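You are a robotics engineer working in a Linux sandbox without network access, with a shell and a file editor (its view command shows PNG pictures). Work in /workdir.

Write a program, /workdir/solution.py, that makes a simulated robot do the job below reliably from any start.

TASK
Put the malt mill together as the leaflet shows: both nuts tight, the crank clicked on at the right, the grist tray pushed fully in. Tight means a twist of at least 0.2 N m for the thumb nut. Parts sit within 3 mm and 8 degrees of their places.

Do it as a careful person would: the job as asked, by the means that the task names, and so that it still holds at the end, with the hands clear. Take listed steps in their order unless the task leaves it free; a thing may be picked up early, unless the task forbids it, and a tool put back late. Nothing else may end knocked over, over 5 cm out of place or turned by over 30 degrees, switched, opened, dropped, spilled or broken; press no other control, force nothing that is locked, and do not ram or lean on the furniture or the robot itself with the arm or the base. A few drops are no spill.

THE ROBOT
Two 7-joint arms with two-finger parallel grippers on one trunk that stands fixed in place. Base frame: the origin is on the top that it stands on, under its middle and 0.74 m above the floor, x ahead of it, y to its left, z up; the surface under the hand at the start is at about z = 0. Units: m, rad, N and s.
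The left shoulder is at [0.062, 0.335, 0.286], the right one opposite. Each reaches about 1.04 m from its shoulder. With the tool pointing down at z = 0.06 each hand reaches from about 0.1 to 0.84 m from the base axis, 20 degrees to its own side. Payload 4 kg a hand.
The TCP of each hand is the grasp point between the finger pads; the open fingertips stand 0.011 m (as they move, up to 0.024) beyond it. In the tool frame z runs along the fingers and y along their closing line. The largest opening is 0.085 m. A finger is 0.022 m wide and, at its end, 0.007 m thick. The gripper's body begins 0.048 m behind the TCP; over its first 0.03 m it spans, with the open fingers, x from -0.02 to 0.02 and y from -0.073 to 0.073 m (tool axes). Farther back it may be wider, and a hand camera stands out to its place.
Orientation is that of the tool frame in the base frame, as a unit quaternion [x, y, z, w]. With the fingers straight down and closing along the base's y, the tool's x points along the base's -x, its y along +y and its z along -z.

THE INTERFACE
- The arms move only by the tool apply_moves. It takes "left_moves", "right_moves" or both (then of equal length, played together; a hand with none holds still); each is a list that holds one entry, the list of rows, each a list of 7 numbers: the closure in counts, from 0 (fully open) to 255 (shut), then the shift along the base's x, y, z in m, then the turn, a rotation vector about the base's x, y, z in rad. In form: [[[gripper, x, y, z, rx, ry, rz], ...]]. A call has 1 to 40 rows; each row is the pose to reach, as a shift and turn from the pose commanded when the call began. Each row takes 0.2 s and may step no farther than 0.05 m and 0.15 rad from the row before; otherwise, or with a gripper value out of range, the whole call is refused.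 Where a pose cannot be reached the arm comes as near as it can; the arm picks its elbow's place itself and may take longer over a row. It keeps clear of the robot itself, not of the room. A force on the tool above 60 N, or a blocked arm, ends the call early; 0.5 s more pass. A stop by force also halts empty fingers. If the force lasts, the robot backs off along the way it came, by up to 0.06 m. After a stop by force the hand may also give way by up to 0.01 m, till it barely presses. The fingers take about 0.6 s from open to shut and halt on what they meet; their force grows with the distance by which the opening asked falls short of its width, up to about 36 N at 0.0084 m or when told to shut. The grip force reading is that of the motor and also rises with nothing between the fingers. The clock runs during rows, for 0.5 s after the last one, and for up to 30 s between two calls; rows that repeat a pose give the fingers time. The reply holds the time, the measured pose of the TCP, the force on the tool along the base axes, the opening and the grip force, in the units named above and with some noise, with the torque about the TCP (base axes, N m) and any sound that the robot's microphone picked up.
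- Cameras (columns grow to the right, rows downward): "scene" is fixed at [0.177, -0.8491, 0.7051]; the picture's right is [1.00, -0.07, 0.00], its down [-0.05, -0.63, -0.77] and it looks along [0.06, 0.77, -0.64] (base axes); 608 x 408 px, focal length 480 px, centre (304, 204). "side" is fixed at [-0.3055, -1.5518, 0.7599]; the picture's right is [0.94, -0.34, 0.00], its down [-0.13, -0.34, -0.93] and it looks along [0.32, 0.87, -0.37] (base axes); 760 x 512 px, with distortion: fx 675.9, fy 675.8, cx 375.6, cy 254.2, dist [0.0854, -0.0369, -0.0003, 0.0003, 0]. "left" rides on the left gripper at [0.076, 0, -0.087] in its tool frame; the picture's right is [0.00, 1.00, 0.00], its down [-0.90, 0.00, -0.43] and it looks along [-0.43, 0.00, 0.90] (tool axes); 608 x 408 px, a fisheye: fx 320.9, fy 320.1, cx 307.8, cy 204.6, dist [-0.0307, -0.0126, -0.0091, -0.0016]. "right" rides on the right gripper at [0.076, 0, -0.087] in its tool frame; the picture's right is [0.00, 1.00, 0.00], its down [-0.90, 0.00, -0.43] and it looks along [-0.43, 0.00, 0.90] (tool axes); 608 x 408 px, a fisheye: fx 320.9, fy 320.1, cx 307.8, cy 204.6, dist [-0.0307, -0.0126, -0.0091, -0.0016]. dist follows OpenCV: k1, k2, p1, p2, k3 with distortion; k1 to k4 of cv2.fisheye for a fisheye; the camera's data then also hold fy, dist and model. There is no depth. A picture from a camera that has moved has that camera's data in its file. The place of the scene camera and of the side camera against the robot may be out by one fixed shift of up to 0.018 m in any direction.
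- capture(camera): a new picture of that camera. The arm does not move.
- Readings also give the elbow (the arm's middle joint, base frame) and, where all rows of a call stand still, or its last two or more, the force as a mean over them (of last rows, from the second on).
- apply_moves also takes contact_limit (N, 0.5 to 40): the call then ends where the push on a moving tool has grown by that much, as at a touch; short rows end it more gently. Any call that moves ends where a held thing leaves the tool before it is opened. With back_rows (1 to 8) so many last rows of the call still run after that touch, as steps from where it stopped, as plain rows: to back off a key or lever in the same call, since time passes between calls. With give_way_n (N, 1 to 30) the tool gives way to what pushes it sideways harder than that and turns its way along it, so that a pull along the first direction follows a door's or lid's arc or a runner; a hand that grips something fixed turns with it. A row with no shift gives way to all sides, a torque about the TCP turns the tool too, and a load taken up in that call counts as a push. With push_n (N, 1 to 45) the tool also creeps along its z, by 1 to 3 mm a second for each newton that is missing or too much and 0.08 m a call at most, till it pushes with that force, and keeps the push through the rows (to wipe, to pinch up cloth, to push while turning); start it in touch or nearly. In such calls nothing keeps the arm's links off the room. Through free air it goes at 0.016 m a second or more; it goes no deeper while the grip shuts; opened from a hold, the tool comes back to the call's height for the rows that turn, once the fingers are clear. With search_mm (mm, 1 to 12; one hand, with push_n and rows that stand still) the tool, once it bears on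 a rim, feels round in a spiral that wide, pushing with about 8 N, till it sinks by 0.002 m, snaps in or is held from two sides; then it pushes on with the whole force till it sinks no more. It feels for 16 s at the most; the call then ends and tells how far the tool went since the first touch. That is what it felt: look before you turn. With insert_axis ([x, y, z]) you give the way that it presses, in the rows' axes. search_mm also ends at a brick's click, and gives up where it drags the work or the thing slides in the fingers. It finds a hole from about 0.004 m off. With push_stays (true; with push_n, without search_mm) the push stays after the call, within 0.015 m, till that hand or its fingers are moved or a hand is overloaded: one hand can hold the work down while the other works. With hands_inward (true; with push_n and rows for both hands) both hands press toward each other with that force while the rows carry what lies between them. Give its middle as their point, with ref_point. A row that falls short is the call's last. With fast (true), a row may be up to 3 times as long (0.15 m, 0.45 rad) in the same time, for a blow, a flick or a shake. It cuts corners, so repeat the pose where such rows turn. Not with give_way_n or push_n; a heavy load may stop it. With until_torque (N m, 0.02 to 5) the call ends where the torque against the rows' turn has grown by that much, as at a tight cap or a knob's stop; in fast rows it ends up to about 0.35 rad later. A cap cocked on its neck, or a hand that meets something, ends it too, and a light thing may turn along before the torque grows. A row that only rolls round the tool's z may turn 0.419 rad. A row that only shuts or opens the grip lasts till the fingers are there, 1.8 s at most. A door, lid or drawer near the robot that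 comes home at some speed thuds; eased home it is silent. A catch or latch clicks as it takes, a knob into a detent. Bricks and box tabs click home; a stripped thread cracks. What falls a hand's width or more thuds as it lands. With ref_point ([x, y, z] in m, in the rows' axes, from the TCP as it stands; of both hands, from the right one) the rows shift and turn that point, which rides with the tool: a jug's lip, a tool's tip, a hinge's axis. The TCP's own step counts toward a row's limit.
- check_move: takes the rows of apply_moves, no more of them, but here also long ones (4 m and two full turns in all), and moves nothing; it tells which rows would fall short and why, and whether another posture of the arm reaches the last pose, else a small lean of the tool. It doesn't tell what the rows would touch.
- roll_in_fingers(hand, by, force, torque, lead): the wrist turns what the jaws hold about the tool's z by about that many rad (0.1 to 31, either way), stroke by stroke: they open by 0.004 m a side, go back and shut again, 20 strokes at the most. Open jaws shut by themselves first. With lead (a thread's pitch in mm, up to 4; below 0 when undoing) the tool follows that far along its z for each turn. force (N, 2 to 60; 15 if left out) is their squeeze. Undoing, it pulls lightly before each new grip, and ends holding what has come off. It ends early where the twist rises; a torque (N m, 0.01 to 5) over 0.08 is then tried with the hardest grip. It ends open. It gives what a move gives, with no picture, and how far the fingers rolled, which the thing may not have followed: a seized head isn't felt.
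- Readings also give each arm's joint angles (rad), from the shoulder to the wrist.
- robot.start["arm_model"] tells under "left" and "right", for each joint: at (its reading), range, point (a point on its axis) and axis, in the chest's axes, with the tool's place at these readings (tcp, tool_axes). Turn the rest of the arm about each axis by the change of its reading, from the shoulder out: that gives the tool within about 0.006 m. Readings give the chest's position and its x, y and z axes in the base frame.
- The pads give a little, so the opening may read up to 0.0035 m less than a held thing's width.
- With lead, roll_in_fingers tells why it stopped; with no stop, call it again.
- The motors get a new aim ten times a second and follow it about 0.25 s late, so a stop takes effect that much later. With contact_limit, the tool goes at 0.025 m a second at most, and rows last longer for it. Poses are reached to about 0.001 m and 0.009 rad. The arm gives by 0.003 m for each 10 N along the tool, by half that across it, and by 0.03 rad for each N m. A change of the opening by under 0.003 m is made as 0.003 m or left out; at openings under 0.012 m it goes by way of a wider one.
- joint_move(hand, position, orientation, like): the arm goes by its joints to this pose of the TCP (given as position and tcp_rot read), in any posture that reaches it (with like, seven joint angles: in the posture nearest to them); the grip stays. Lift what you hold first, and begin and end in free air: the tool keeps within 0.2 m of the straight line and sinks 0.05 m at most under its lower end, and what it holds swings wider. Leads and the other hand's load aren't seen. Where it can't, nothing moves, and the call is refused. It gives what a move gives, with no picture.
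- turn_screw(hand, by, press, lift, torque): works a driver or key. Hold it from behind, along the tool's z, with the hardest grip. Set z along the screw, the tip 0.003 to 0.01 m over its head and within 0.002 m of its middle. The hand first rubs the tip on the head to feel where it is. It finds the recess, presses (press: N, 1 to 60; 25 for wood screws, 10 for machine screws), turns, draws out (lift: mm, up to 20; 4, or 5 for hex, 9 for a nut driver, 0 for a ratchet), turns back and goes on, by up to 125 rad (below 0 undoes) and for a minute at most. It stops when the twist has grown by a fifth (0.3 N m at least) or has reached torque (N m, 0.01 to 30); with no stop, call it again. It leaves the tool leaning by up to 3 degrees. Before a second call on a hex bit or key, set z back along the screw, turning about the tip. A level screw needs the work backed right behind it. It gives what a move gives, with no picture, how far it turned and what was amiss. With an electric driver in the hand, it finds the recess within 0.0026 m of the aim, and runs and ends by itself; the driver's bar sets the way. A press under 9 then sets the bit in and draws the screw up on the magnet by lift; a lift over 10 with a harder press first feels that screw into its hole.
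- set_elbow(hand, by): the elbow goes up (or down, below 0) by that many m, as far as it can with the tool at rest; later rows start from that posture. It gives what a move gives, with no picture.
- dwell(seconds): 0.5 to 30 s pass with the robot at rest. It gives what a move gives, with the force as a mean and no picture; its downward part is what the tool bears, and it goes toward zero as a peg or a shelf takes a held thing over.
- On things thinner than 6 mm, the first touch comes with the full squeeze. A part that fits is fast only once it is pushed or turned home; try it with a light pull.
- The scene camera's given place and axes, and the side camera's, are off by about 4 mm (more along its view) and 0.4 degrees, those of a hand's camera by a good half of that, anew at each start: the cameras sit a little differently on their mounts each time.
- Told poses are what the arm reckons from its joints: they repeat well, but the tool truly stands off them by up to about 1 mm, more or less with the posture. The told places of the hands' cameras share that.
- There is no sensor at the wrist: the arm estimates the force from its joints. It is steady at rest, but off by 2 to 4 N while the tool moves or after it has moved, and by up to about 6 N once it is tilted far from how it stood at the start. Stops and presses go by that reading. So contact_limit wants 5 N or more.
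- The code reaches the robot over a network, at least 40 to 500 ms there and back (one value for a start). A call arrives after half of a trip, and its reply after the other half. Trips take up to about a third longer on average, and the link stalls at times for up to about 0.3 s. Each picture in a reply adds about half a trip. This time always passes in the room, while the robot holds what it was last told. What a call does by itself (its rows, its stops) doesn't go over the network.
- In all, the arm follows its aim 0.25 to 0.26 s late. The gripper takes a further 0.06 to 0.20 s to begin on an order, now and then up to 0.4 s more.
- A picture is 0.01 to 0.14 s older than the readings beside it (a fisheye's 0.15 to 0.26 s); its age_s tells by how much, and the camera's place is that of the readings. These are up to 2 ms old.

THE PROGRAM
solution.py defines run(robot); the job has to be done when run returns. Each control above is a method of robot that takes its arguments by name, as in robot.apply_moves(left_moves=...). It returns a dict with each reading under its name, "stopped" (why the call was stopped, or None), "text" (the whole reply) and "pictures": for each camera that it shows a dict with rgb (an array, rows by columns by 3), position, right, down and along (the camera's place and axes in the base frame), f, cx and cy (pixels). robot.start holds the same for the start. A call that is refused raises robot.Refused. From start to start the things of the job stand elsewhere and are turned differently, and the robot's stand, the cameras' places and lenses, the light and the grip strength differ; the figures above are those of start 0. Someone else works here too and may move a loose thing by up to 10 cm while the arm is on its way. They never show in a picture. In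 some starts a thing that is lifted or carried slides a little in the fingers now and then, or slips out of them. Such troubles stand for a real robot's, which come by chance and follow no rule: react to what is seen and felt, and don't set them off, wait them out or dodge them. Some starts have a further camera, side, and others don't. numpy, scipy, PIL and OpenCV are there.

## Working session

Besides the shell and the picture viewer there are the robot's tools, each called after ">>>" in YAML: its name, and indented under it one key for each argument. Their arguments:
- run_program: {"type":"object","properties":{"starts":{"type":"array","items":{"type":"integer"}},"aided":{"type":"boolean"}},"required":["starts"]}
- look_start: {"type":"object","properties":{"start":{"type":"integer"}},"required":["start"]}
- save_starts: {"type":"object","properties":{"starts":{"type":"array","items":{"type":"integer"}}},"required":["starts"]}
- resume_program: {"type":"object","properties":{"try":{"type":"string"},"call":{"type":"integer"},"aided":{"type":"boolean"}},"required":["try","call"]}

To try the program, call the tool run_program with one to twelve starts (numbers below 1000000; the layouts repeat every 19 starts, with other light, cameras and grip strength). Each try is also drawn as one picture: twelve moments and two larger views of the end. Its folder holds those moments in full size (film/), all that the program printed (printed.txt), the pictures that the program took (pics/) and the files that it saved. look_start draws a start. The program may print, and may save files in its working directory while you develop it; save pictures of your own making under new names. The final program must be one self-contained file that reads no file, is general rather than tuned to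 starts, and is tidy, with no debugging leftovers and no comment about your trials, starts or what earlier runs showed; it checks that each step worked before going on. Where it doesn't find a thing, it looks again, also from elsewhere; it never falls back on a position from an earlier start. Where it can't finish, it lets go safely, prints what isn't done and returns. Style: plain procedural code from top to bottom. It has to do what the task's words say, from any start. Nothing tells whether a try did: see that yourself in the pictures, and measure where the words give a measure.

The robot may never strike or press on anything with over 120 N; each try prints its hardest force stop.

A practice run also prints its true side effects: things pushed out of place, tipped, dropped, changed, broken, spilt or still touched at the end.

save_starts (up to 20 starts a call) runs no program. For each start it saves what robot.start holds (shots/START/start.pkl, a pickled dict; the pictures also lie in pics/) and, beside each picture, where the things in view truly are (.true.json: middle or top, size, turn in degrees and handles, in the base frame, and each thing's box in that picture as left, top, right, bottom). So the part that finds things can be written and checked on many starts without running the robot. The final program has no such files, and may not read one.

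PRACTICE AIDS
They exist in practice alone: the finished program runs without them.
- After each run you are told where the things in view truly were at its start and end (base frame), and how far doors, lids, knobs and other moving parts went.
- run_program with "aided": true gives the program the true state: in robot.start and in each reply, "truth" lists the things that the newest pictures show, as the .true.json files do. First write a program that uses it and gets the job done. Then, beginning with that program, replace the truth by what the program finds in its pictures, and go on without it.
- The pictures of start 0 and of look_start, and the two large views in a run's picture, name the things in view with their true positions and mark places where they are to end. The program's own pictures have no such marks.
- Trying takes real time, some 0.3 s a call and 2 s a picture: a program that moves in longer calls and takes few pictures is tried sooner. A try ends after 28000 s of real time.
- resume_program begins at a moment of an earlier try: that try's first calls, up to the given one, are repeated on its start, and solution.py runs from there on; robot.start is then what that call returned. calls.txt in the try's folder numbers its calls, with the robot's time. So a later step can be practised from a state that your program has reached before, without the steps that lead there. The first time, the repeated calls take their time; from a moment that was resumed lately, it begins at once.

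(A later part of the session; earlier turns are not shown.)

```bash
cd /workdir; cat src/e_find.py
```

```text
# ---------------------------------------------------------------- finding things

LYING = [4 * MM, 4 * MM, 0, 0, 0, 0.08]
ASKEW = [4 * MM, 4 * MM, 4 * MM, 0.08, 0.08, 0.08]
YELLOW = {"cap": (0.4, 1), "nut": (0.4, 1), "rack": (0.4, 1), "plate": (0, 0.8), "roller": (0, 0.4)}
STANDS = {"roller": "cradle", "plate": "rack"}
SURE = {"roller": 0.28, "crank": 0.38, "guard": 0.36, "hopper": 0.42, "tray": 0.45, "plate": 0.45, "nut": 0.48}
TILTS = [tilt * np.array([np.cos(a), np.sin(a), 0]) for tilt in np.linspace(0, PI, 13)
         for a in np.linspace(0, 2 * PI, max(1, 4 * round(5 * np.sin(tilt))), endpoint=False)]


def square(point, half):
    return point[0] - half, point[0] + half, point[1] - half, point[1] + half


def yellow_share(name, views, T):
    """How much of the top of a thing at this pose has the colour of brass, copper or wood."""
    points = apply(T, shape(kind_of(name))["points"])
    top = points[points[:, 2] > points[:, 2].max() - 3 * MM]
    top = 0.7 * top + 0.3 * top.mean(0)
    colours = []
    for view in views:
        pixels = pixels_of(view, top[in_sight(view, name, top)]).round().astype(int)
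        colours += [view["rgb"][v, u] / 1.0 for u, v in pixels]
    return np.mean([red > 1.25 * blue + 10 for red, _, blue in colours] or 0)


def plausible(name, views, T):
    """Whether a part at this pose would keep out of the table and of the other things, and has its colour."""
    kind, points = kind_of(name), apply(T, shape(kind_of(name))["points"])
    sunk = min(gaps(points, shape(kind_of(other)), at, 0).min() for other, at in things.items()
               if other not in (name, STANDS.get(kind), "trunk", "leaflet"))
    least, most = YELLOW.get(kind, (0, 1))
    return sunk > -3.5 * MM and points[:, 2].min() > -1.8 * MM and least <= yellow_share(name, views, T) <= most


def lies_still(name, T):
    """Whether a part at this pose has its middle over the places where it touches the table or other things."""
    body, near = shape(kind_of(name)), 3.5 * MM
    points = apply(T, body["skin"])
    touches = [points[points[:, 2] < near]]
    for other, at in things.items():
        corners = apply(at, shape(kind_of(other))["skin"])
        touches += [points[gaps(points, shape(kind_of(other)), at, near) < near], corners[gaps(corners, body, T, near) < near]]
    touches = np.float32(np.vstack(touches)[:, :2] / MM)
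    return len(touches) > 0 and cv2.pointPolygonTest(cv2.convexHull(touches), points.mean(0)[:2] / MM, True) > -6


def best_first(found):
    return sorted(found, key=lambda hit: -hit[0])


def distinct(name, found, apart):
    """Of scored poses, the best first, those that differ from every better one by at least that much."""
    kept = []
    for score, T in best_first(found):
        marks = np.vstack([bounds(name, T), apply(T, shape(kind_of(name))["points"].mean(0))])
        if all(np.abs(marks - other).max() > apart for other in kept):
            kept.append(marks)
            yield score, T


def search(name, views, area, lying, count=8):
    """The places in an area where the views may show a part that lies in one of these ways, as (merit, pose)."""
    found = []
    for score, T in candidates(name, lying, views, area, np.arange(0, 2 * PI, 0.1), count):
        T, backing = fit(name, views, T, LYING)
        found.append((score * backing, T))
    return best_first(found)


def overview(hand, shift=0.0):
    """Tool poses high over a hand's half of the table."""
    return [aim((x - shift, (y - shift) * SIDE[hand], 0.36), SIDE[hand] * PI / 2)
            for x, y in ((0.34, 0.34), (0.42, 0.15), (0.25, -0.03))]


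def look_from(hand, choices):
    """One picture for each list of tool poses, from the first of them that the hand can get to."""
    use(hand)
    set_fingers(hand, OPEN)
    views = []
    for poses in choices:
        for T in poses:
            way = strain(hand, T) < 0.5 and room(hand, T, None) > 0.02 and route(hand, tool(hand), T, twist=twist_now(hand))
            if way and feasible(hand, way):
                play(hand, way + [T])
                views.append(look(hand))
                break
    return views


def look_round(point, away):
    """Pictures of a point from three sides and about that far away."""
    def facing(yaw, height, share):
        at = point + share * ([0.3, 0, point[2]] - point) + height * Z
        lean = np.cross(-Z, (point - at) / np.linalg.norm(point - at))
        return pose(at, lean) @ aim((0, 0, 0), yaw)

    hand = min(SIDE, key=lambda hand: abs(np.hypot(*(point - shoulder(hand))[:2]) - 0.42) - 0.06 * (hand == state["busy"]))
    return look_from(hand, [[facing(SIDE[hand] * (yaw + aside), away + more, share) for share, more, aside
                             in product((0, 0.25, 0.5), (0, 0.06, 0.14), (0, 0.6, -0.6))] for yaw in (0.5, 2.3, 4.1)])


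def find_frame(views):
    """Note where the frame stands, and with it the fixed things around; returns whether the views show it."""
    fits = [fit("frame", views, T, LYING)
            for _, T in candidates("frame", [np.eye(4)], views, (0.2, 0.5, -0.25, 0.25), (-0.1, 0, 0.1), 3)]
    T = max(fits, key=lambda found: found[1])[0]
    if sum(fit("frame", [view], T, LYING, 4)[1] > 0.35 for view in views) >= 2:
        things.update(frame=T, wall=T, pipework=T)
    return "frame" in things


def find_leaflet(views):
    """Note where the leaflet stands behind the frame."""
    def best(found, slack):
        fits = [(score, *fit("leaflet", views, T, [0.02, 0.02, 0, 0, 0, 0.05], slack)) for score, T in found]
        return best_first([(score * backing, T) for score, T, backing in fits])[0][1]

    x, y = things["frame"][:2, 3]
    area = x + 0.07, x + 0.18, y - 0.15, y + 0.15
    T = best(candidates("leaflet", [np.eye(4)], views, area, np.linspace(-0.2, 0.2, 21), 12), 14)
    things["leaflet"] = best([(1, T @ flat(dx, 0)) for dx in np.arange(-0.016, 0.041, 0.008)], 0)


def find_parts(views):
    """Note where the parts lie as they were laid out, the roller on its cradle and the plate in its rack."""
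    y = things["frame"][1, 3]
    for name in ("hopper", "tray", "guard", "roller", "crank", "rack", "cap 1", "cap 2", "nut 1", "nut 2"):
        rest = raised(rests(name)[0], 5.5 * MM * (name == "roller"))
        for merit, T in search(name, views, (0.04, 0.64, y - 0.42, y + 0.45), [rest]):
            if merit > 0.12 and name not in things and plausible(name, views, T):
                things[name] = T
        if name == "roller" and name in things:
            things["cradle"] = raised(things[name], -rest[2, 3])
        if name == "rack" and name in things:
            things["plate"] = raised(things[name], 4 * MM)


def survey():
    """Find the mill and its parts, and learn how each hand's camera sits."""
    for hand in SIDE:
        bearing, radius, _, twist = polar(hand, tool(hand), twist_now(hand))[:4]
        move(hand, from_polar(hand, bearing, min(radius, 0.36), 0.42, twist, 0, 0))
    for shift in (0.0, 0.04, -0.04):
        high = {}
        for hand in SIDE:
            use(hand)
            by_joints(hand, raised(overview(hand, shift)[0], 0.02))
            high[hand] = look_from(hand, [[T] for T in overview(hand, shift)])
        views = high["left"] + high["right"]
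        if find_frame(views):
            break
    else:
        raise Stuck("the mill's frame was not found")
    find_leaflet(views)
    for hand in ("right", "left"):
        close = look_from(hand, [[things["frame"] @ flat(0, 0, 0, SIDE[hand] * yaw) @ aim((0.014, 0, z)) for z in (0.175, 0.2)]
                                 for yaw in (0, 2.1, 4.2)])
        calibrate(hand, high[hand][1:] + close)
    find_leaflet(views)
    find_parts(views)
    state.update({"overview": views, "laid out": dict(things)})


def freshness(name, views, T):
    """The share of the edges of a thing at this pose that fall on fresh pixels."""
    points = shape(kind_of(name))["points"]
    pixels = [pixels_of(view, apply(T, points[visible(view, name, T)])).round().astype(int) for view in views]
    return np.mean([view["fresh"][v, u] for view, those in zip(views, pixels) for u, v in those] or not views)


def look_again():
    """The first overview taken anew, fresh only where it has changed. Parts that were knocked about are noted anew."""
    views = []
    for before in sorted(state["overview"], key=lambda view: view["hand"] != state["busy"]):
        for view in look_from(before["hand"], [[before["tool"]]]):
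            note_changes(view, before)
            views.append(view)
    moved = [name for name, T in things.items() if kind_of(name) in PINCHES and T[2, 3] < 0.06
             and freshness(name, views, T) > 0.6]
    for name, was in [(name, things.pop(name)) for name in moved]:
        for merit, T in search(name, views, square(was[:, 3], 0.2), [flat(*-was[:2, 3]) @ was] + rests(name), 3):
            if merit > 0.1 and name not in things and plausible(name, views, T):
                things[name] = T
    return views


def rounds_for(name):
    """Ever new sets of views over the table, fresh where a missing part may show in them."""
    if name in state["laid out"]:
        first = box(*((bounds(name, state["laid out"][name]) / MM + [[-5], [5]]).T.ravel()))
        views = look_again()
        for view in views:
            cv2.fillConvexPoly(view["fresh"], cv2.convexHull(pixels_of(view, first).round().astype(np.int32)), 1)
        yield views
    for shift in (0.04, -0.04):
        views = [view for hand in SIDE for view in look_from(hand, [[T] for T in overview(hand, shift)])]
        note_known(views)
        yield views


def closely(name, far, middle, half, lift):
    """The merit and the pose of a part within half of this place and up to lift above the table, however it leans.

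    Close views show its edges; the far ones bear out that it did not lie there at first."""
    def rated(T, spread):
        T, backing = fit(name, views, T, spread)
        T = righted(name, T)
        liking = (1 if spread is LYING else 0.85 + 0.05 * T[2, 2]) * (1 if lies_still(name, T) else 0.7)
        return plausible(name, views, T) * liking * backing * freshness(name, far, T), T

    views, area, level = look_round(middle, 0.13), square(middle, half), rests(name)
    if not views:
        return 0, None
    note_known(views)
    lying = [T for _, T in search(name, views, area, level, 2)]
    found = candidates(name, level + [on_table(name, turn) for turn in TILTS], views, area, np.arange(0, 2 * PI, 0.14), 1, lift)
    leaning = lying[:3] + [T for _, T in found[:len(level)] + list(islice(distinct(name, found[len(level):], 4 * MM), 24))]
    leaning = [rated(fit(name, views, T, ASKEW, 4)[0], ASKEW) for T in leaning]
    finalists = [(T, LYING) for _, T in islice(distinct(name, [rated(T, LYING) for T in lying], MM), 2)]
    finalists += [(T, ASKEW) for _, T in islice(distinct(name, leaning, 2 * MM), 4)]
    finalists += [(T, LYING) for other, T in state["laid out"].items() if other == name and distance(T, pose(middle)) < 0.05]
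    found = []
    for T, spread in finalists:
        things[name] = T
        note_known(views, name)
        del things[name]
        found.append(rated(T, spread))
    return best_first(found)[0]


def suspects(name, views):
    """The likeliest few places of a part on the table, and the mill: each as its middle, half its width and its height."""
    found = [(merit, T) for merit, T in search(name, views, (0.0, 0.7, -0.6, 0.6), rests(name), 4)
             if merit > 0.005 and all(gap(shape(kind_of(name)), T, shape(kind), things[kind], 0) > -0.01
                                      for kind in ("wall", "pipework"))]
    places = [(merit, bounds(name, T).mean(0), 0.03, 0.025) for merit, T in islice(distinct(name, found, 0.04), 3)]
    return [place[1:] for place in best_first(places + [(0.06, apply(things["frame"], (0, 0, 0.09)), 0.07, 0.2)])]


def find_again(name):
    """Look over the table for a part that is not where it was, and make sure of it from close by."""
    things.pop(name, None)
    sure, best = SURE.get(kind_of(name), 0.55), (0, None)
    for views in rounds_for(name):
        for place in suspects(name, views):
            if best[0] < 0.8 * sure:
                best = best_first([best, closely(name, views, *place)])[0]
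        if best[0] > 0.5 * sure:
            things[name] = best[1]
            return
    raise Stuck("it was not found")
```

```bash
cd /workdir; cat src/f_job.py; cat dev/hook.py dev/drop.py dev/load.py dev/digest.sh
```

```text
# ---------------------------------------------------------------- taking and putting

IN_HAND = [2 * MM, 0.4 * MM, 1.5 * MM, 0.015, 0.05, 0.015]
SEATED = [2 * MM, 2 * MM, 1.5 * MM, 0.03, 0.03, 0.03]


def push(hand, end, way, beyond=0.012, limit=10):
    """Go slowly to a pose and beyond it along a direction, till the tool meets something; returns how far it is short."""
    move(hand, flat(*way * beyond) @ end, 0.005, contact_limit=limit)
    return (end - tool(hand))[:3, 3] @ way


def frame_shift(view):
    """How this hand last saw the frame stand against its noted pose, which makes up for the arm's own small error."""
    T, backing = fit("frame", [view], things["frame"], [1.2 * MM, 1.2 * MM, 0.5 * MM, 0, 0, 0.004], 6)
    if backing > 0.3:
        state["shift"][view["hand"]] = T @ inv(things["frame"])
    return state["shift"][view["hand"]]


def pick(name, hand, way):
    """Look at a part from where the hand comes in, and lift it."""
    set_fingers(hand, OPEN)
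    travel(hand, backed(things[name] @ way["tool"], 0.09))
    round_on_top = kind_of(name) == "nut" and abs(things[name][2, 2]) > 0.9
    T, backing = fit(name, [look(hand)], things[name], LYING[:5] + [0 if round_on_top else 0.08], 12)
    if backing < 0.55 * min(0.42, SURE.get(kind_of(name), 0.55)):
        raise Stuck("it is not where it was")
    things[name], grip = T, T @ way["tool"]
    set_fingers(hand, way["open"] * MM)
    move(hand, backed(grip, 0.04))
    if push(hand, grip, grip[:3, 2], 0) > 3 * MM:
        raise Stuck("the fingers met something on their way down")
    set_fingers(hand, 0)
    if not max(way["width"] / 2, way["width"] - 4 * MM) < reading(hand, "width") < way["width"] + 3 * MM:
        raise Stuck("the fingers did not close on it as they should")
    missed = (inv(grip) @ tool(hand))[:3, 3] * [1, 0, 1]
    state["load"] = {**way, "name": name, "from": T, "tool": way["tool"] @ pose(missed)}
    move(hand, raised(tool(hand), 0.03), 0.015)
    check_hold(hand)


def take(name, goals, off):
    """Pick a part up in a way that serves for one of the goals, after shifting or turning it over if need be.

    Returns the hand and the goal."""
    for _ in range(6):
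        plan = choose(name, goals, off)
        if plan:
            pick(name, *plan[:2])
            return plan[0], plan[2]
        spots, up = free_spots(name), 0.03 * Z
        straighter = [spot for spot in spots if spot[0][2, 2] > things[name][2, 2] + 0.3]
        plan = (choose(name, spots, up, goals)
                or straighter and (choose(name, straighter, up) or choose(name, spots, up, straighter))
                or choose(name, spots, up))
        if plan is None:
            raise Stuck("no hand can take it")
        pick(name, *plan[:2])
        set_down(plan[0], plan[2])
        if not any(np.allclose(plan[2][2], rest[2]) for rest in rests(name)):
            merit, T = closely(name, [], bounds(name, things.pop(name)).mean(0), 0.04, 0)
            if merit < 0.5 * SURE.get(kind_of(name), 0.55):
                raise Stuck("it is not where it was put")
            things[name] = T
    raise Stuck("no grasp serves for its seat")


def bring(hand, goal, off):
    """Carry the load to this shift off its goal, and line it up by sight; returns the tool's pose at the goal."""
    load, name = state["load"], state["load"]["name"]
    travel(hand, flat(*off) @ goal @ load["tool"])
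    for _ in range(3):
        view = look(hand)
        T, backing = fit(name, [view], things[name], IN_HAND, 14, view["tool"])
        if backing > 0.25:
            things[name], load["tool"] = T, inv(T) @ view["tool"]
        end = frame_shift(view) @ goal @ load["tool"]
        near = distance(tool(hand), flat(*off) @ end) < 3 * MM
        settle(hand, flat(*off) @ end)
        check_hold(hand)
        if near:
            break
    return end


def insert(hand, goal, off, beyond=0.012):
    """Lead the load to its goal from this shift off it; where it catches, feel for the way in, then look again."""
    way = -off / np.linalg.norm(off)
    for _ in range(3):
        end = bring(hand, goal, off)
        short = push(hand, end, way, beyond)
        check_hold(hand)
        if short > 2.5 * MM:
            play(hand, [tool(hand)] * 2, search_mm=3, push_n=10, insert_axis=way.tolist())
            check_hold(hand)
        short = (end - tool(hand))[:3, 3] @ way
        if short < 2.5 * MM:
            return
        move(hand, flat(*off + way * short) @ tool(hand), 0.015)
    raise Stuck("it does not go in")


def release(hand, away=None):
    """Open the fingers as far as there is room, and draw them back by this shift or else along their own axis."""
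    load, T = state["load"], tool(hand)
    things[load["name"]], state["load"] = T @ inv(load["tool"]), None
    poses, least = [backed(T, by) for by in (0, 0.02, 0.06)], round(load["width"] / MM) + 4
    set_fingers(hand, MM * next((mm for mm in range(load["open"], least, -2) if hand_fits(poses, mm, load["name"])), least))
    move(hand, backed(T, 0.07) if away is None else flat(*away) @ T, 0.02)


def set_down(hand, spot):
    name = state["load"]["name"]
    push(hand, bring(hand, spot, 0.03 * Z), -Z)
    release(hand)
    things[name] = spot


def sits(name, T, goal):
    return np.abs(bounds(name, T) - bounds(name, goal)).max() < 3 * MM


def check_seat(hand, name, goal):
    """Look at a part that was let go, and make sure that it sits on its seat."""
    set_fingers(hand, OPEN)
    view = look(hand)
    things[name], backing = fit(name, [view], goal, SEATED, 8)
    if backing < 0.25 or not sits(name, things[name], frame_shift(view) @ goal):
        raise Stuck("it does not sit on its seat")
    things[name] = goal


# ---------------------------------------------------------------- the steps of the leaflet

# kind -> (its seats in the frame in mm, its turns there, the height from which it is lowered)
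SEATS = {"roller": ([(0, 0, 91.5)], [0], 0.04), "plate": ([(21, 0, 68)], [0, PI], 0.045),
         "cap": ([(0, 40, 98), (0, -40, 98)], [0, PI], 0.042),
         "nut": ([(-21, 40, 116), (-21, -40, 116)], np.arange(8) * PI / 4, 0.024),
         "hopper": ([(21, 0, 110)], [0, PI], 0.028), "guard": ([(21, 0, 174)], [0, PI], 0.034)}


def lower_in(name):
    """Lower a part onto a free seat of its kind."""
    places, yaws, height = SEATS[kind_of(name)]
    twins = [T for other, T in things.items() if other != name and kind_of(other) == kind_of(name)]
    goals = [things["frame"] @ flat(*np.array(at) * MM, yaw) for at, yaw in product(places, yaws)]
    goals = [T for T in goals if all(distance(T, twin) > 0.015 for twin in twins)]
    if kind_of(name) == "cap":
        goals += [T @ pose((0, 0, 11.9 * MM), PI * X) for T in goals if abs(things[name][2, 2]) < 0.5]
    if not any(sits(name, things[name], goal) for goal in goals):
        hand, goal = take(name, [(T, 0) for T in goals], height * Z)
        insert(hand, goal, height * Z)
        release(hand)
        check_seat(hand, name, goal)


def spin(hand, angle, sink=0.0):
    """Let the tool sink a little along its axis, then roll it clockwise about that axis."""
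    axis = tool(hand)[:3, 2]
    call("apply_moves", **{f"{hand}_moves": [[[state["closure"][hand], *(axis * sink).tolist(), *(axis * a).tolist()]
                                              for a in np.linspace(0, angle, int(abs(angle) / 0.38) + 2)]]})


def tighten(name):
    """Run a nut down its stud with a light grip, turn on till its twist is felt, and give it a firm last twist."""
    hand, (x, y, z) = state["busy"], things[name][:3, 3]
    T = from_polar(hand, *polar(hand, aim((x, y, z + 3 * MM + fingertip(0.025))))[:3], 0, 0, 0)
    set_fingers(hand, OPEN)
    travel(hand, raised(T, 0.06))
    T[:2, 3] = fit(name, [look(hand)], things[name], [1.5 * MM, 1.5 * MM, 0, 0, 0, 0], 8)[0][:2, 3]
    set_fingers(hand, 0.035)
    if push(hand, T, -Z, 0) > 3 * MM:
        raise Stuck("the fingers met something on their way down")
    spin(hand, -2.2)
    for _ in range(8):
        set_fingers(hand, 0.021)
        spin(hand, 4.4)
        set_fingers(hand, 0.035)
        spin(hand, -4.4, 0.7 * MM)
    for _ in range(5):
        stopped = call("roll_in_fingers", hand=hand, by=4.0, force=60, torque=0.25, lead=1.0)["stopped"]
        state["closure"][hand] = closure_for(0.038)
        if "twist" in (stopped or ""):
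            break
        spin(hand, -2.2 - SIDE[hand] * reading(hand, "joint angles")[6])
    else:
        raise Stuck("it does not come tight")
    call("roll_in_fingers", hand=hand, by=1.0, force=60, torque=0.42, lead=1.0)
    move(hand, raised(tool(hand), 0.07), 0.02)
    check_seat(hand, name, things["frame"] @ flat(*(inv(things["frame"]) @ things[name])[:2, 3], 0.11))


def on_shaft(angle):
    """The crank's pose on the shaft; at angle 0 it hangs straight down."""
    return things["frame"] @ pose((0, -0.055, 0.0915), (0, PI / 2 + angle, 0))


def click_on(name):
    """Push the crank onto the roller's shaft till it clicks."""
    way = things["frame"][:3, 1]
    hand, goal = take(name, [(on_shaft(level + angle), abs(angle) / 2)
                             for level, angle in product((PI / 2, -PI / 2), (0, 0.2, -0.2))], -0.032 * way)
    state["readings"].pop("heard", None)
    insert(hand, goal, -0.032 * way)
    for limit in (20, 26, 32):
        if "snap" not in state["readings"].get("heard", ""):
            push(hand, tool(hand), way, 0.04, limit)
    if "snap" not in state["readings"].get("heard", ""):
        raise Stuck("it does not click")
    release(hand, (0, -0.05, 0.01))
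    things[name] = on_shaft(0)


def let_hang(name):
    """Bring the crank's handle straight under the shaft, as the leaflet shows it."""
    def round_handle(angle):
        return aim(apply(on_shaft(angle), (0.06, -0.045, 0)), PI / 2, 0.55) @ flat(0, 0, 0.005 - fingertip(0.022))

    hand, before, lead = "right", flat(0, -0.05, 0.02), 0.0
    use(hand)
    set_fingers(hand, OPEN)
    travel(hand, before @ round_handle(0))
    for allowed in (0.045, 0.045, 0.06, 0.06, 0.09, 0.13, 0.3):
        view = look(hand)
        T, backing = max((fit(name, [view], on_shaft(angle), [MM, 2 * MM, MM, 0, 0.1, 0], 6, on_shaft(0))
                          for angle in np.linspace(-0.6, 0.6, 13)), key=lambda found: found[1])
        angle = turn_of(inv(on_shaft(0)) @ T)[1]
        if backing < 0.22:
            break
        if abs(angle) < allowed:
            return
        lead = np.clip(lead - np.copysign(0.035, angle), -0.1, 0.1)
        set_fingers(hand, 0.045)
        move(hand, before @ round_handle(angle))
        move(hand, round_handle(angle), 0.005, contact_limit=10)
        set_fingers(hand, 0.022)
        move(hand, round_handle(lead), 0.005)
        set_fingers(hand, 0.045)
        move(hand, before @ round_handle(0), 0.02)
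        set_fingers(hand, OPEN)
    raise Stuck("it does not hang on the shaft")


def slide_in(name):
    """Set the tray into the frame's opening."""
    off = -0.072 * things["frame"][:3, 0]
    hand, goal = take(name, [(things["frame"] @ flat(-0.027, 0, 0.01), 0)], off)
    insert(hand, goal, off, 0)
    push(hand, tool(hand), -Z, 0.018)
    release(hand, (-0.03, 0, 0.04))


def push_home(name):
    """Push the tray in with shut fingers till it stops."""
    hand, way = state["busy"], things["frame"][:3, 0]
    T = things["frame"] @ aim((-0.0795, 0, 0.016), 0, 0.2) @ flat(0, 0, -fingertip(0))
    set_fingers(hand, 0)
    travel(hand, flat(*-0.045 * way) @ T)
    short = push(hand, T, way, limit=12)
    move(hand, flat(-0.04, 0, 0.03) @ T, 0.02)
    check_seat(hand, name, things["frame"] @ flat(0.001, 0, 0.004))
    if short > 2 * MM:
        raise Stuck("it stopped short")


STEPS = [(lower_in, "roller"), (lower_in, "plate"), (lower_in, "cap 1"), (lower_in, "cap 2"),
         (lower_in, "nut 1"), (tighten, "nut 1"), (lower_in, "nut 2"), (tighten, "nut 2"),
         (lower_in, "hopper"), (lower_in, "guard"), (click_on, "crank"), (let_hang, "crank"),
         (slide_in, "tray"), (push_home, "tray")]


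def free_hand():
    """Put back what the busy hand holds, or else open it and draw it back."""
    hand = state["busy"]
    if state["load"]:
        set_down(hand, state["load"]["from"])
    else:
        set_fingers(hand, min(OPEN, reading(hand, "width") + 0.01))
        if room(hand, tool(hand), None) < 0.02:
            move(hand, backed(tool(hand), 0.05), 0.02)


def persist(step, name):
    """Do a step; where it goes wrong, free the hand, look for the part if it is still loose, and begin again."""
    for attempt in range(8):
        try:
            if attempt:
                free_hand()
            if attempt > 1 or abs(reading(state["busy"], "joint angles")[4]) > 1.8:
                park(state["busy"])
            if name not in things or (attempt and step in (lower_in, click_on, slide_in)):
                find_again(name)
            return step(name)
        except Stuck as trouble:
            print(f"{name}: {trouble}")
    raise Stuck(f"the {name} could not be put on")


def clear_hands():
    """Let go of everything, and take both hands out to the sides."""
    for action, *arguments in ((free_hand,), (park, "left"), (park, "right")):
        try:
            action(*arguments)
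        except (Stuck, state["robot"].Refused) as trouble:
            print(trouble)


def run(robot):
    things.clear()
    things["trunk"] = np.eye(4)
    state.update(robot=robot, readings=dict(robot.start), busy=None, load=None,
                 mount={hand: np.eye(4) for hand in SIDE}, shift={hand: np.eye(4) for hand in SIDE},
                 closure={hand: closure_for(robot.start[f"{hand}_width"]) for hand in SIDE})
    steps = list(STEPS)
    try:
        survey()
        while steps:
            persist(*steps[0])
            steps.pop(0)
        print("The mill is put together.")
    except (Stuck, robot.Refused) as trouble:
        print(f"Not done ({trouble}):", ", ".join(dict.fromkeys(name for _, name in steps)))
    clear_hands()
# development wrapper: logs calls, fits and truth into log.txt, and keeps the views
exec(open('/workdir/dev/load.py').read())
import traceback,builtins,copy,os
LOG=open('log.txt','w'); VIEWS=[]; SNAP={}; NCALL=[0]; TRUTH={}; T0=time.time(); LIMIT=3000
class TimeUp(BaseException): pass
def log(*a): builtins.print(*a,file=LOG,flush=True)
def print(*a): log('PRINT',*a); builtins.print(*[str(x)[:150] for x in a])
def mm(v): return '('+','.join(f'{x/MM:.1f}' for x in v)+')'
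def m0(v): return '('+','.join(f'{x/MM:.0f}' for x in v)+')'
def dg(v): return '('+','.join(f'{np.degrees(x):.1f}' for x in v)+')'
def middle_of(name,T): b=shape(kind_of(name)); return apply(T,(b['low']+b['high'])/2)
class Proxy:
    def __init__(s,r): s.r=r
    def __getattr__(s,k): return getattr(s.r,k)
    def capture(s,camera):
        r=s.r.capture(camera=camera)
        for t in r.get('truth',[]): TRUTH[t['name'],tuple(t['centre'])]=t
        return r
_call=call
def call(control,**a):
    if time.time()-T0>LIMIT: raise TimeUp
    r=_call(control,**a); NCALL[0]+=1
    h=a.get('hand') or ('left' if 'left_moves' in a else 'right')
    if r['stopped'] or 'heard' in r or control=='roll_in_fingers' or 'contact_limit' in a or 'push_n' in a:
        ex={k:v for k,v in r.items() if not k.startswith(('left','right','chest','text','truth','pictures','stop','arm_model')) and k!='t'}
        log(f"    {control[:5]} t{r['t']} {h[0]} p{mm(r[h+'_position'])} F{r[h+'_force']} w{r[h+'_width']/MM:.1f} q{np.round(r[h+'_joint angles'],1)}",ex,'touch' if 'force on the tool changed' in (r['stopped'] or '') else (r['stopped'] or '')[:150])
        if 'search_mm' in a: log('      ',[l for l in r['text'].split('\n') if not l.startswith(('left','right','chest','t:'))])
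    return r
_look=look
def look(hand):
    v=_look(hand); v['id']=len(VIEWS); v['t']=state['readings']['t']; v['fits']=[]; v['things']=dict(things); v['mount']=dict(state['mount'])
    VIEWS.append({**{k:x for k,x in v.items() if k not in('image','fresh')},'rgb':cv2.imencode('.png',v['rgb'])[1]})
    return v
_fit=fit; QUIET=[0]
def fit(name,views,T,spread,slack=0,axes=None):
    U,b=_fit(name,views,T,spread,slack,axes)
    if not QUIET[0]:
        A=pose(T[:3,3]) if axes is None else axes
        d=A[:3,:3].T@(U[:3,3]-T[:3,3]); r=A[:3,:3].T@turn_of(U@inv(T))
        log(f"    fit {name} v{[v['id'] for v in views]} b{b:.2f} d{mm(d)} r{dg(r)} at{mm(U[:3,3])}")
        for v in views: v['fits'].append((name,T,U,b))
    return U,b
CASES=[]
def _quiet(f):
    def g(*a,**k):
        QUIET[0]+=1; n=len(VIEWS); old=dict(things); t0=time.process_time()
        try: r=f(*a,**k)
        finally: QUIET[0]-=1
        if f.__name__=='find_parts': log('  parts',{n:mm(T[:2,3]) for n,T in things.items()})
        if f.__name__=='look_again' and any(things.get(n) is not old[n] for n in old): log('    moved',[(n,m0(old[n][:3,3]),n in things and m0(things[n][:3,3])) for n in old if things.get(n) is not old[n]])
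        if f.__name__=='suspects': log('    suspects',[v['id'] for v in a[1]],[m0(p[0]) for p in r])
        if f.__name__=='closely':
            log('    closely',list(range(n,len(VIEWS))),m0(a[2]),round(r[0],2),r[1] is not None and (m0(middle_of(a[0],r[1])),tilt(r[1])),f'cpu {time.process_time()-t0:.0f}')
            [v['fits'].append((a[0],r[1],r[1],r[0])) for v in VIEWS[n:] if r[1] is not None]
            CASES.append(dict(name=a[0],far=[v['id'] for v in a[1]],close=list(range(n,len(VIEWS))),place=a[2:],result=r,truth=truths(a[0])))
        return r
    return g
def truths(name): return [(t['centre'],t['yaw'],t['tilt']) for t in TRUTH.values() if kind_of(name) in t['name']]
def tilt(T): return round(np.degrees(np.arccos(np.clip(T[2,2],-1,1))))
for _n in ('find_parts','find_frame','find_leaflet','suspects','closely','look_again'): globals()[_n]=_quiet(globals()[_n])
_find_again=find_again
def find_again(name):
    TRUTH.clear()
    try: _find_again(name)
    finally: log('    truth',truths(name))
_choose=choose; _feasible=feasible; NF=[0]
def feasible(*a): NF[0]+=1; return _feasible(*a)
def choose(name,goals,off,*a):
    t0=time.process_time(); n=NF[0]; r=_choose(name,goals,off,*a)
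    log(f'  choose {name} of {len(goals)} cpu {time.process_time()-t0:.1f} checks {NF[0]-n}',r and (r[0],'lean',180-tilt(things[name]@r[1]['tool']),180-tilt(r[2]@r[1]['tool']),'to',mm(r[2][:3,3]),tilt(r[2])))
    return r
def _trace(f):
    def g(*a,**k):
        log(f"{'' if f.__name__=='persist' else '  '}{f.__name__} t{state['readings']['t']}",*[getattr(x,'__name__',x) for x in a if isinstance(x,str) or callable(x)],*[f"cost {x['cost']:.1f} w{x['width']/MM:.0f}" for x in a if isinstance(x,dict)])
        if f.__name__ in('persist','take'): SNAP[state['readings']['t'],len(SNAP)]=(getattr(a[0],'__name__','take'),a[f.__name__=='persist'],dict(things),copy.deepcopy({k:v for k,v in state.items() if k not in('robot','readings','overview')}))
        try: r=f(*a,**k)
        except Exception as e:
            if f.__name__=='persist' or not isinstance(e,Stuck): log('EXC',repr(e),'' if isinstance(e,Stuck) else traceback.format_exc()[-700:])
            raise
        if f.__name__=='calibrate': log('    ',round(r,2),mm(things['frame'][:3,3]),mm(state['mount'][a[0]][:3,3]))
        if f.__name__=='pick': log('    width',reading(a[1],'width'),'grip',reading(a[1],'grip_force'))
        return r
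    g.__name__=f.__name__
    return g
for _n in ('persist','take','pick','bring','release','set_down','check_seat','free_hand','find_again','calibrate'): globals()[_n]=_trace(globals()[_n])
_run=run
def run(robot):
    try: _run(Proxy(robot))
    except TimeUp: print('time is up')
    finally:
        log('END t',state['readings']['t'],'real',round(time.time()-T0),state['readings'].get('stops so far'))
        pickle.dump((VIEWS,SNAP,CASES),open('views.pkl','wb'))
# development: lets chosen parts go in mid-carry
import random
RND=random.Random(start_no()*7+SEED); DROPPED=set(); WHEN={}
_play=play
def play(hand,poses,**o):
    L=state['load']
    if L and L['name'] in DROP and L['name'] not in DROPPED and not o:
        n=L['name']; when=WHEN.setdefault(n,'lift' if RND.random()<LIFT else 'way')
        far=len(poses)>8 and distance(poses[0],poses[-1])>0.08
        if far or when=='lift':
            DROPPED.add(n)
            k=RND.randint(0,min(30,len(poses)-3)) if far else RND.randint(1,3)
            rows=rows_for(hand,poses[:min(40,k+4)])
            rows=rows[:next((i for i,r in enumerate(rows) if np.linalg.norm(r[4:])>2.9),len(rows))]; k=min(k,len(rows)-1)
            for r in rows[k:]: r[0]=closure_for(L['width']+0.005)
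            call('apply_moves',**{f'{hand}_moves':[rows]}); state['closure'][hand]=rows[-1][0]
            T=poses[k]@inv(L['tool'])
            rows=[[255,0,0,0,0,0,0]]; call('apply_moves',**{f'{hand}_moves':[rows]}); state['closure'][hand]=255.0
            log('DROP',n,f'{when} row {k}/{len(poses)} from',m0(T[:3,3]))
            return 'the held thing left the tool'
    return _play(hand,poses,**o)

_fa=find_again; FAR=[]
_rf=rounds_for
def rounds_for(name):
    FAR[:]=next(_rf(name)); yield FAR
def find_again(name):
    try: _fa(name)
    except Stuck as e: log('   ',e)
    others=[middle_of(n,T) for n,T in things.items() if n!=name and kind_of(n)==kind_of(name)]
    tr=[(np.array(t[0]),t[2]) for t in truths(name)]
    tr=[t for t in tr if all(np.linalg.norm(t[0]-o)>0.008 for o in others)]
    if not tr: log('FINDER no truth'); 
    elif name in things and any(np.linalg.norm(t-middle_of(name,things[name]))<0.005 and (abs(tl-tilt(things[name]))<20 or kind_of(name) in('roller','cap','crank')) for t,tl in tr): log('FINDER ok',tr[-1][1])
    else:
        log('FINDER WRONG' if name in things else 'FINDER MISSED',m0(tr[-1][0]),tr[-1][1]); things.pop(name,None)
        m,T=closely(name,[],tr[-1][0],0.015,0.025 if tr[-1][0][2]<0.05 else 0.2)
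        if T is not None and m>0.15: things[name]=T
    if name not in things: raise Stuck('it was not found')

STEPS=[s for s in STEPS if s[0].__name__ not in('tighten','let_hang')]
NEEDS={'crank':['roller'],'cap 1':['roller'],'cap 2':['roller'],'nut 1':['cap 1','cap 2'],'nut 2':['cap 1','cap 2'],'hopper':['cap 1','cap 2'],'guard':['hopper']}; BAD=set()
def persist(step,name):
    log('persist',step.__name__,name,'real',round(time.time()-T0))
    if name in BAD or BAD&set(NEEDS.get(name,[])): BAD.add(name); return
    for attempt in range(4):
        try:
            if attempt: free_hand()
            if attempt > 1 or abs(reading(state["busy"], "joint angles")[4]) > 1.8: park(state["busy"])
            if name not in things or (attempt and step in (lower_in, click_on, slide_in)): find_again(name)
            return step(name)
        except Stuck as trouble:
            print(f"{name}: {trouble}")
            if 'no hand' in str(trouble) or 'not found' in str(trouble): break
    print('FAILED',name); BAD.add(name)
    try: free_hand()
    except Stuck: pass
def print(*a):
    log('PRINT',*a)
    if 'slipped' not in str(a[0]): builtins.print(*[str(x)[:110] for x in a])
import glob,pickle,time
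for _f in sorted(glob.glob('/workdir/src/[a-z]_*.py')): exec(compile(open(_f).read(),_f,'exec'))
np.set_printoptions(precision=4, suppress=True, linewidth=200)
def brief(h,tag=''):
    r=state['readings']; print(tag,h[0],'t',r['t'],'p',r[h+'_position'],'tw',round(twist_now(h),1),round(polar(h,tool(h))[3],1),'F',r[h+'_force'],'T',r[h+'_ft_torque'],'w',r[h+'_width'],'q',np.round(r[h+'_joint angles'],1),(r['stopped'] or '')[:90],r.pop('heard',''))
def where(name):
    r=state['robot'].capture(camera='scene'); print('   truth',name,[(t['centre'],t['yaw'],t['tilt'],t['foot_top_z']) for t in r.get('truth',[]) if name in t['name']])
SHOTS=[]
def shot(h,name=None):
    r=state['robot'].capture(camera=h); p=r['pictures'][h]
    SHOTS.append((name,h,p,{k:v for k,v in {**state['readings'],**r}.items() if k not in('pictures','text')}))
def dump(name='shots.pkl'): pickle.dump(SHOTS,open(name,'wb'))
def begin(robot):
    state.update(robot=robot,readings=dict(robot.start),closure={h:float(np.clip(255*(1-robot.start[h+'_width']/0.0853),0,255)) for h in SIDE},busy='right',mount={h:np.eye(4) for h in SIDE})
def from_truth(L):
    out={}; D=np.radians
    for t in L:
        x,y,z=t['centre']; a=D(t['yaw']); n=t['name'].split()[-1]
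        if n=='roller': out[n]=flat(x,y+0.0115,0.0225); out['cradle']=flat(x,y+0.0115); out['frame']=flat(x-0.049,y+0.2605); out['wall']=out['frame']; out['trunk']=np.eye(4)
        if n=='plate': out[n]=flat(x,y,0.004); out['rack']=flat(x,y)
        if n in('cap','nut'):
            k=n+' 1' if n+' 1' not in out else n+' 2'; out[k]=flat(x,y,0,a+PI/2)
        if n in('hopper','guard'): out[n]=flat(x,y,0,a+PI/2)
        if n=='crank': out[n]=flat(x,y,0.011,a)@flat(-0.030,0.0315)
        if n=='tray': out[n]=flat(x,y,0,a+PI/2)@flat(0.0115,0)
        if n=='leaflet' and y>-0.25: out[n]=flat(x,y,0,a+PI/2)@flat(-0.0965,0)
    return out
def true_layout(k):
    import sys; sys.path.insert(0,'/workdir/dev'); from lay import layout
    return from_truth(layout(k%19).values())

def pack(views): return [{k:v for k,v in w.items() if k!='image'} for w in views]
def unpack(views):
    for v in views: v['image']=cv2.GaussianBlur(v['rgb'].astype(np.float32),(0,0),0.6); v['fresh']=np.ones(v['rgb'].shape[:2],np.float32)
    return views
def draw(view,items,scale=2,gamma=1.0):
    im=cv2.resize(view['rgb'][:,:,::-1],None,fx=scale,fy=scale,interpolation=cv2.INTER_CUBIC)
    im=(255*(im/255.)**gamma).astype(np.uint8)
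    for name,T in items:
        i=visible(view,name,T)
        for u,v in (project(view,apply(inv(camera(view))@T,shape(kind_of(name))['points'][i]))+0.5)*scale-0.5:
            cv2.circle(im,(int(u*16),int(v*16)),14,(0,255,0),-1,cv2.LINE_AA,4)
    return im[::-1,::-1].copy()
def start_no():
    import os; return int(os.getcwd().split('start')[-1])

def pic_views(run,limit=None):
    import json,os
    out=[]
    for f in sorted(glob.glob(f'/workdir/runs/{run}/pics/*.json'),key=lambda f:int(os.path.basename(f).split('_')[0]))[:limit]:
        n,h=os.path.basename(f)[:-5].split('_')[:2]
        if h not in SIDE or int(n)==0 or 'true' in f: continue
        v=json.load(open(f)); v['rgb']=cv2.imread(f[:-5]+'.png')[:,:,::-1].copy()
        axes=Rotation.from_matrix(np.stack([v['right'],v['down'],v['along']],1)); told=pose(v['position'],axes.as_rotvec())
        cam=np.eye(4); cam[:3,:3]=Rotation.from_matrix(np.stack([[0,1,0],[-0.904,0,-0.4275],[-0.4275,0,0.904]],1)).as_matrix(); cam[:3,3]=(0.076,0,-0.087)
        v.update(hand=h,told=told,tool=told@inv(cam),width=85,id=int(n)); out.append(v)
    return unpack(out)
#!/bin/bash
# short form of a log
grep -E "DROP|PRINT|suspects|closely|choose|set_down|truth|moved|FINDER|EXC|END" runs/$1/log.txt | grep -v "slipped" | sed -e 's/\[\([0-9]*\)\(, [0-9]*\)\+\]/v\1/' -e "s/'//g" -e 's/  */ /g' -e 's/\.[0-9]\([,)]\)/\1/g' | cut -c1-${2:-150}
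```

>>> resume_program:
  try: "029_start135"
  call: 257
  aided: true

```text
start 135: the program ran to its end; ended at 542 s after 17 calls; force stops 0; side effects: none; picture: runs/030_start135/film.png
truly, at the start (base frame, m): fluted roller middle [0.446, -0.241, 0.023], turned 180.0 degrees; crush plate middle [0.265, -0.11, 0.032], turned -90.0 degrees; bearing cap middle [0.201, 0.318, 0.006], turned -90.0 degrees; bearing cap middle [0.246, -0.013, 0.006], turned 35.0 degrees; hopper middle [0.558, 0.267, 0.042], turned -107.0 degrees; finger guard middle [0.401, 0.287, 0.014], turned -4.0 degrees; grist tray middle [0.275, -0.331, 0.02], turned -65.0 degrees; thumb nut middle [0.31, 0.153, 0.007], turned 130.0 degrees; thumb nut middle [0.455, 0.136, 0.007], turned -57.0 degrees; crank middle [0.36, -0.165, 0.011], turned -15.0 degrees; leaflet middle [0.626, -0.048, 0.133], turned -93.0 degrees
truly, at the end (base frame, m): fluted roller middle [0.397, 0.01, 0.092], turned 180.0 degrees; crush plate middle [0.307, -0.108, 0.003], turned -90.0 degrees; bearing cap middle [0.201, 0.318, 0.006], turned -90.0 degrees; bearing cap middle [0.359, 0.019, 0.013], turned 162.0 degrees; hopper middle [0.558, 0.267, 0.042], turned -107.0 degrees; finger guard middle [0.401, 0.287, 0.014], turned -4.0 degrees; grist tray middle [0.275, -0.331, 0.02], turned -65.0 degrees; thumb nut middle [0.31, 0.153, 0.007], turned 130.0 degrees; thumb nut middle [0.455, 0.136, 0.007], turned -57.0 degrees; crank middle [0.36, -0.167, 0.011], turned -12.0 degrees; stop end middle [0.27, -0.445, 0.019], turned -90.0 degrees; leaflet middle [0.626, -0.048, 0.133], turned -93.0 degrees; drilled pipe middle [0.392, -0.444, 0.017], turned -90.0 degrees; stop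 end middle [0.27, -0.495, 0.019], turned -90.0 degrees; drilled pipe middle [0.392, -0.494, 0.017], turned -90.0 degrees; stop end middle [0.27, -0.545, 0.019], turned -90.0 degrees
   truth cap [([0.201, 0.318, 0.006], -90.0, 0, [0.0, 0.012]), ([0.359, 0.018, 0.013], -179.0, 90, [0.004, 0.022])]
0.6 0.0
0.001463037443524856
 r t 523.7 p [0.3403, 0.0173, 0.0467] tw 1.5 1.9 F [-0.3, -0.5, -0.7] T [0.32, -0.22, 0.22] w 0.0 q [ 1.   0.8 -0.4  2.1  1.5  0.9  0.5] stopped in row 6 (right hand): the force on the tool changed by as much as was asked; the  
 r t 527.5 p [0.2927, 0.018, 0.0259] tw 1.3 1.7 F [8.1, -0.9, 5.6] T [0.36, -0.01, 0.08] w 0.0 q [ 1.1  0.8 -0.4  2.2  1.6  0.9  0.3]  
   truth cap [([0.201, 0.318, 0.006], -90.0, 0, [0.0, 0.012]), ([0.359, 0.019, 0.013], 162.0, 90, [0.004, 0.022])]
   truth plate [([0.34, -0.075, 0.003], -92.0, 90, [0.0, 0.006])]
0.3 0.0
0.0014398162555941327
 r t 535.6 p [0.33, -0.0743, 0.032] tw 2.1 2.2 F [0.4, -1.0, 0.8] T [0.29, 0.13, 0.26] w 0.0 q [ 0.6  0.7 -0.4  2.3  1.5  0.5  0.8] stopped in row 6 (right hand): the force on the tool changed by as much as was asked; the  
 r t 540.4 p [0.2963, -0.109, 0.0319] tw -0.8 2.1 F [2.4, 0.7, 4.6] T [0.35, 0.11, 0.06] w 0.0 q [ 0.7  0.6 -0.4  2.4  1.7  0.5  0.5]  
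   truth plate [([0.307, -0.108, 0.003], -90.0, 90, [0.0, 0.006])]
```

```bash
cd /workdir; cat dev/cases.py dev/c7.py dev/p1.py dev/ed.py; grep -n "FINDER" runs/029_*/log.txt | grep -v ok
```

```text
# replays all closely() cases of some runs and judges them against the truth
exec(open('/workdir/dev/case.py').read().split("if __name__")[0])
part,of=int(sys.argv[1]),int(sys.argv[2]); n=0; seen=set()
for run in sys.argv[3:]:
    for c in load(run)[2]:
        if not c['close']: continue
        name=c['name']; mid,half,lift=c['place']; th=load(run)[0][c['close'][0]]['things']
        tr=[t for t in c['truth'] if all(np.linalg.norm(middle_of(o,T)-t[0])>0.008 for o,T in th.items() if kind_of(o)==kind_of(name))][-1:]
        inside=tr and np.abs(np.array(tr[0][0])-mid)[:2].max()<half+0.003 and (lift>0.1 or tr[0][0][2]<0.07)
        key=(run,name,m0(np.round(mid,2)),half,str(tr))
        if key in seen or (not inside and os.environ.get('ONLY')): continue
        seen.add(key); n+=1
        if n%of!=part: continue
        c,close,far=setup(run,c['close'][0]); t0=time.time(); m,T=closely(name,far,*c['place'])
        ok=T is not None and tr and np.linalg.norm(middle_of(name,T)-tr[0][0])<0.005
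        print(run[4:],c['close'][0],name,'mill' if lift>0.1 else '',f'{m:.2f}','ok' if ok else ('WRONG' if inside else 'absent'),*([] if ok or not inside or T is None else (m0(middle_of(name,T)),tilt(T),'truth',m0(tr[0][0]),tr[0][2])),flush=True)
exec(open('/workdir/dev/case.py').read().split("if __name__")[0])
run=sys.argv[1]; c,close,far=setup(run,int(sys.argv[2])); name=c['name']
area=square(c['place'][0],0.03)
for mask in (0,1):
    if mask:
        for v in close: note_known(v)
    for s,T in candidates(name,rests(name)[:1],close,area,np.arange(0,2*PI,0.14),3,0.025):
        U,b=fit(name,close,fit(name,close,T,ASKEW,4)[0],ASKEW); print(round(s,2),m0(T[:3,3]),round(np.degrees(turn_of(T)[2])),'->',round(b,2),m0(U[:3,3]),tilt(U))
T,b=fit(name,close,raised(things['rack'],0.004),ASKEW,4); print(b,m0(T[:3,3]),tilt(T),np.degrees(turn_of(T)))
body=shape(name); i=outline(body,np.array([0,0,2.])); print(len(i),np.unique((body['points'][i][:,2]/MM).round(),return_counts=True))
for v in close: v['rgb']=(v['rgb']*(0.4+0.6*v['fresh'][...,None])).astype(np.uint8)
cv2.imwrite('/workdir/pics/v.png',crops(close,[(name,T)],c['place'][0],80,3))
# offline planning for random fallen poses.  usage: p1.py seed count [kinds]
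exec(open('/workdir/dev/load.py').read())
import sys
feasible=lambda *a:True; use=lambda h:None
def tilt(T): return round(np.degrees(np.arccos(np.clip(T[2,2],-1,1))))
def m0(v): return '('+','.join(f'{x/MM:.0f}' for x in v)+')'
class Done(Exception): pass
OUT=[]
def pick(name,hand,way): OUT.append(f"{hand[0]}w{way['width']/MM:.0f}l{180-tilt(things[name]@way['tool'])}")
def set_down(hand,spot):
    OUT.append(f'>{tilt(spot)}'+'+'*int(bounds(NAME,spot)[0,2]>0.004))
    if 30<tilt(spot)<50: spot=flat(*spot[:2,3])@rests(NAME)[0]
    things[NAME]=LAST[0]=raised(spot,-bounds(NAME,spot)[0,2])
LAST=[0]
def closely(*a): return 1,LAST[0]
def insert(hand,goal,off,b=0): raise Done
def nudge(name,hand,poses,end): things[name]=end; OUT.append('drag')
rd={}
for h in SIDE:
    T=from_polar(h,0.95*SIDE[h],0.33,0.40,0.5,0,0); rd.update({f'{h}_position':T[:3,3],f'{h}_tcp_rot':Rotation.from_matrix(T[:3,:3]).as_quat(),f'{h}_width':OPEN,f'{h}_joint angles':[0,0,0,0,0,0,0.5]})
ORDER=[(s,n) for s,n in STEPS if s in(lower_in,click_on,slide_in)]
def scene(seed,kinds):
    global NAME
    rng=np.random.default_rng(seed); L=true_layout(int(rng.integers(19))); F=L['frame']; L['pipework']=F
    i=rng.choice([i for i,(s,n) in enumerate(ORDER) if not kinds or kind_of(n) in kinds]); step,NAME=ORDER[i]
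    for s,n in ORDER[:i]:
        L[n]=on_shaft.__call__(0) if 0 else L[n]
        if s is lower_in: L[n]=F@flat(*np.array(SEATS[kind_of(n)][0][n.endswith('2')])*MM)
        else: L[n]=F@pose((0,-0.055,0.0915),(0,PI/2,0))
    things.clear(); things.update(L); state.update(readings=rd,busy='right',load=None)
    R=rests(NAME); k=int(rng.integers(len(R))); body=shape(kind_of(NAME)); a=L[NAME][:2,3]
    while 1:
        p=a+(F[:2,3]-a)*rng.uniform(0,1)+rng.normal(0,0.045,2); T=flat(*p,0,rng.uniform(-PI,PI))@R[k]
        if clearance(body,T,[NAME])>0 and p[0]>0.03: break
    if rng.uniform()<0.5:
        u=rng.normal(size=2); u*=0.002/np.linalg.norm(u)
        for _ in range(30):
            if clearance(body,flat(*u)@T,[NAME])<0: break
            T=flat(*u)@T
    things[NAME]=T; return step
if __name__=='__main__':
    seeds=range(int(sys.argv[1]),int(sys.argv[1])+int(sys.argv[2])); 
    for seed in seeds:
        step=scene(seed,sys.argv[3:]); T=things[NAME]; OUT.clear(); t0=time.time()
        near=min((gap(shape(kind_of(NAME)),T,shape(kind_of(o)),U,0.1),o) for o,U in things.items() if o!=NAME)
        try: step(NAME)
        except Done: r='ok'
        except Stuck as e: r='STUCK '+str(e)
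        print(seed,NAME,tilt(T),m0(bounds(NAME,T).mean(0)[:2]),f'{near[1]} {near[0]/MM:.0f}',' '.join(OUT),r,f'{time.time()-t0:.0f}s',flush=True)
def sub(f,a,b):
    f='/workdir/src/'+f if '/' not in f else f
    s=open(f).read(); assert s.count(a)==1,(f,a,s.count(a)); open(f,'w').write(s.replace(a,b))
def subdef(f,name,new):
    import re
    f='/workdir/src/'+f
    s=open(f).read(); m=re.search(rf'^def {name}\(.*?(?=^\S|\Z)',s,re.S|re.M) if 0 else None
    i=s.index(f'\ndef {name}(')+1; lines=s[i:].split('\n'); n=1
    while n<len(lines) and (not lines[n] or lines[n][0]==' '): n+=1
    while not lines[n-1]: n-=1
    open(f,'w').write(s[:i]+new.strip('\n')+'\n'+'\n'.join(lines[n:]))
runs/029_start136/log.txt:203:FINDER WRONG (398,157,7) 180
runs/029_start137/log.txt:83:FINDER MISSED (373,90,35) 90
runs/029_start137/log.txt:113:FINDER MISSED (373,90,35) 90
```

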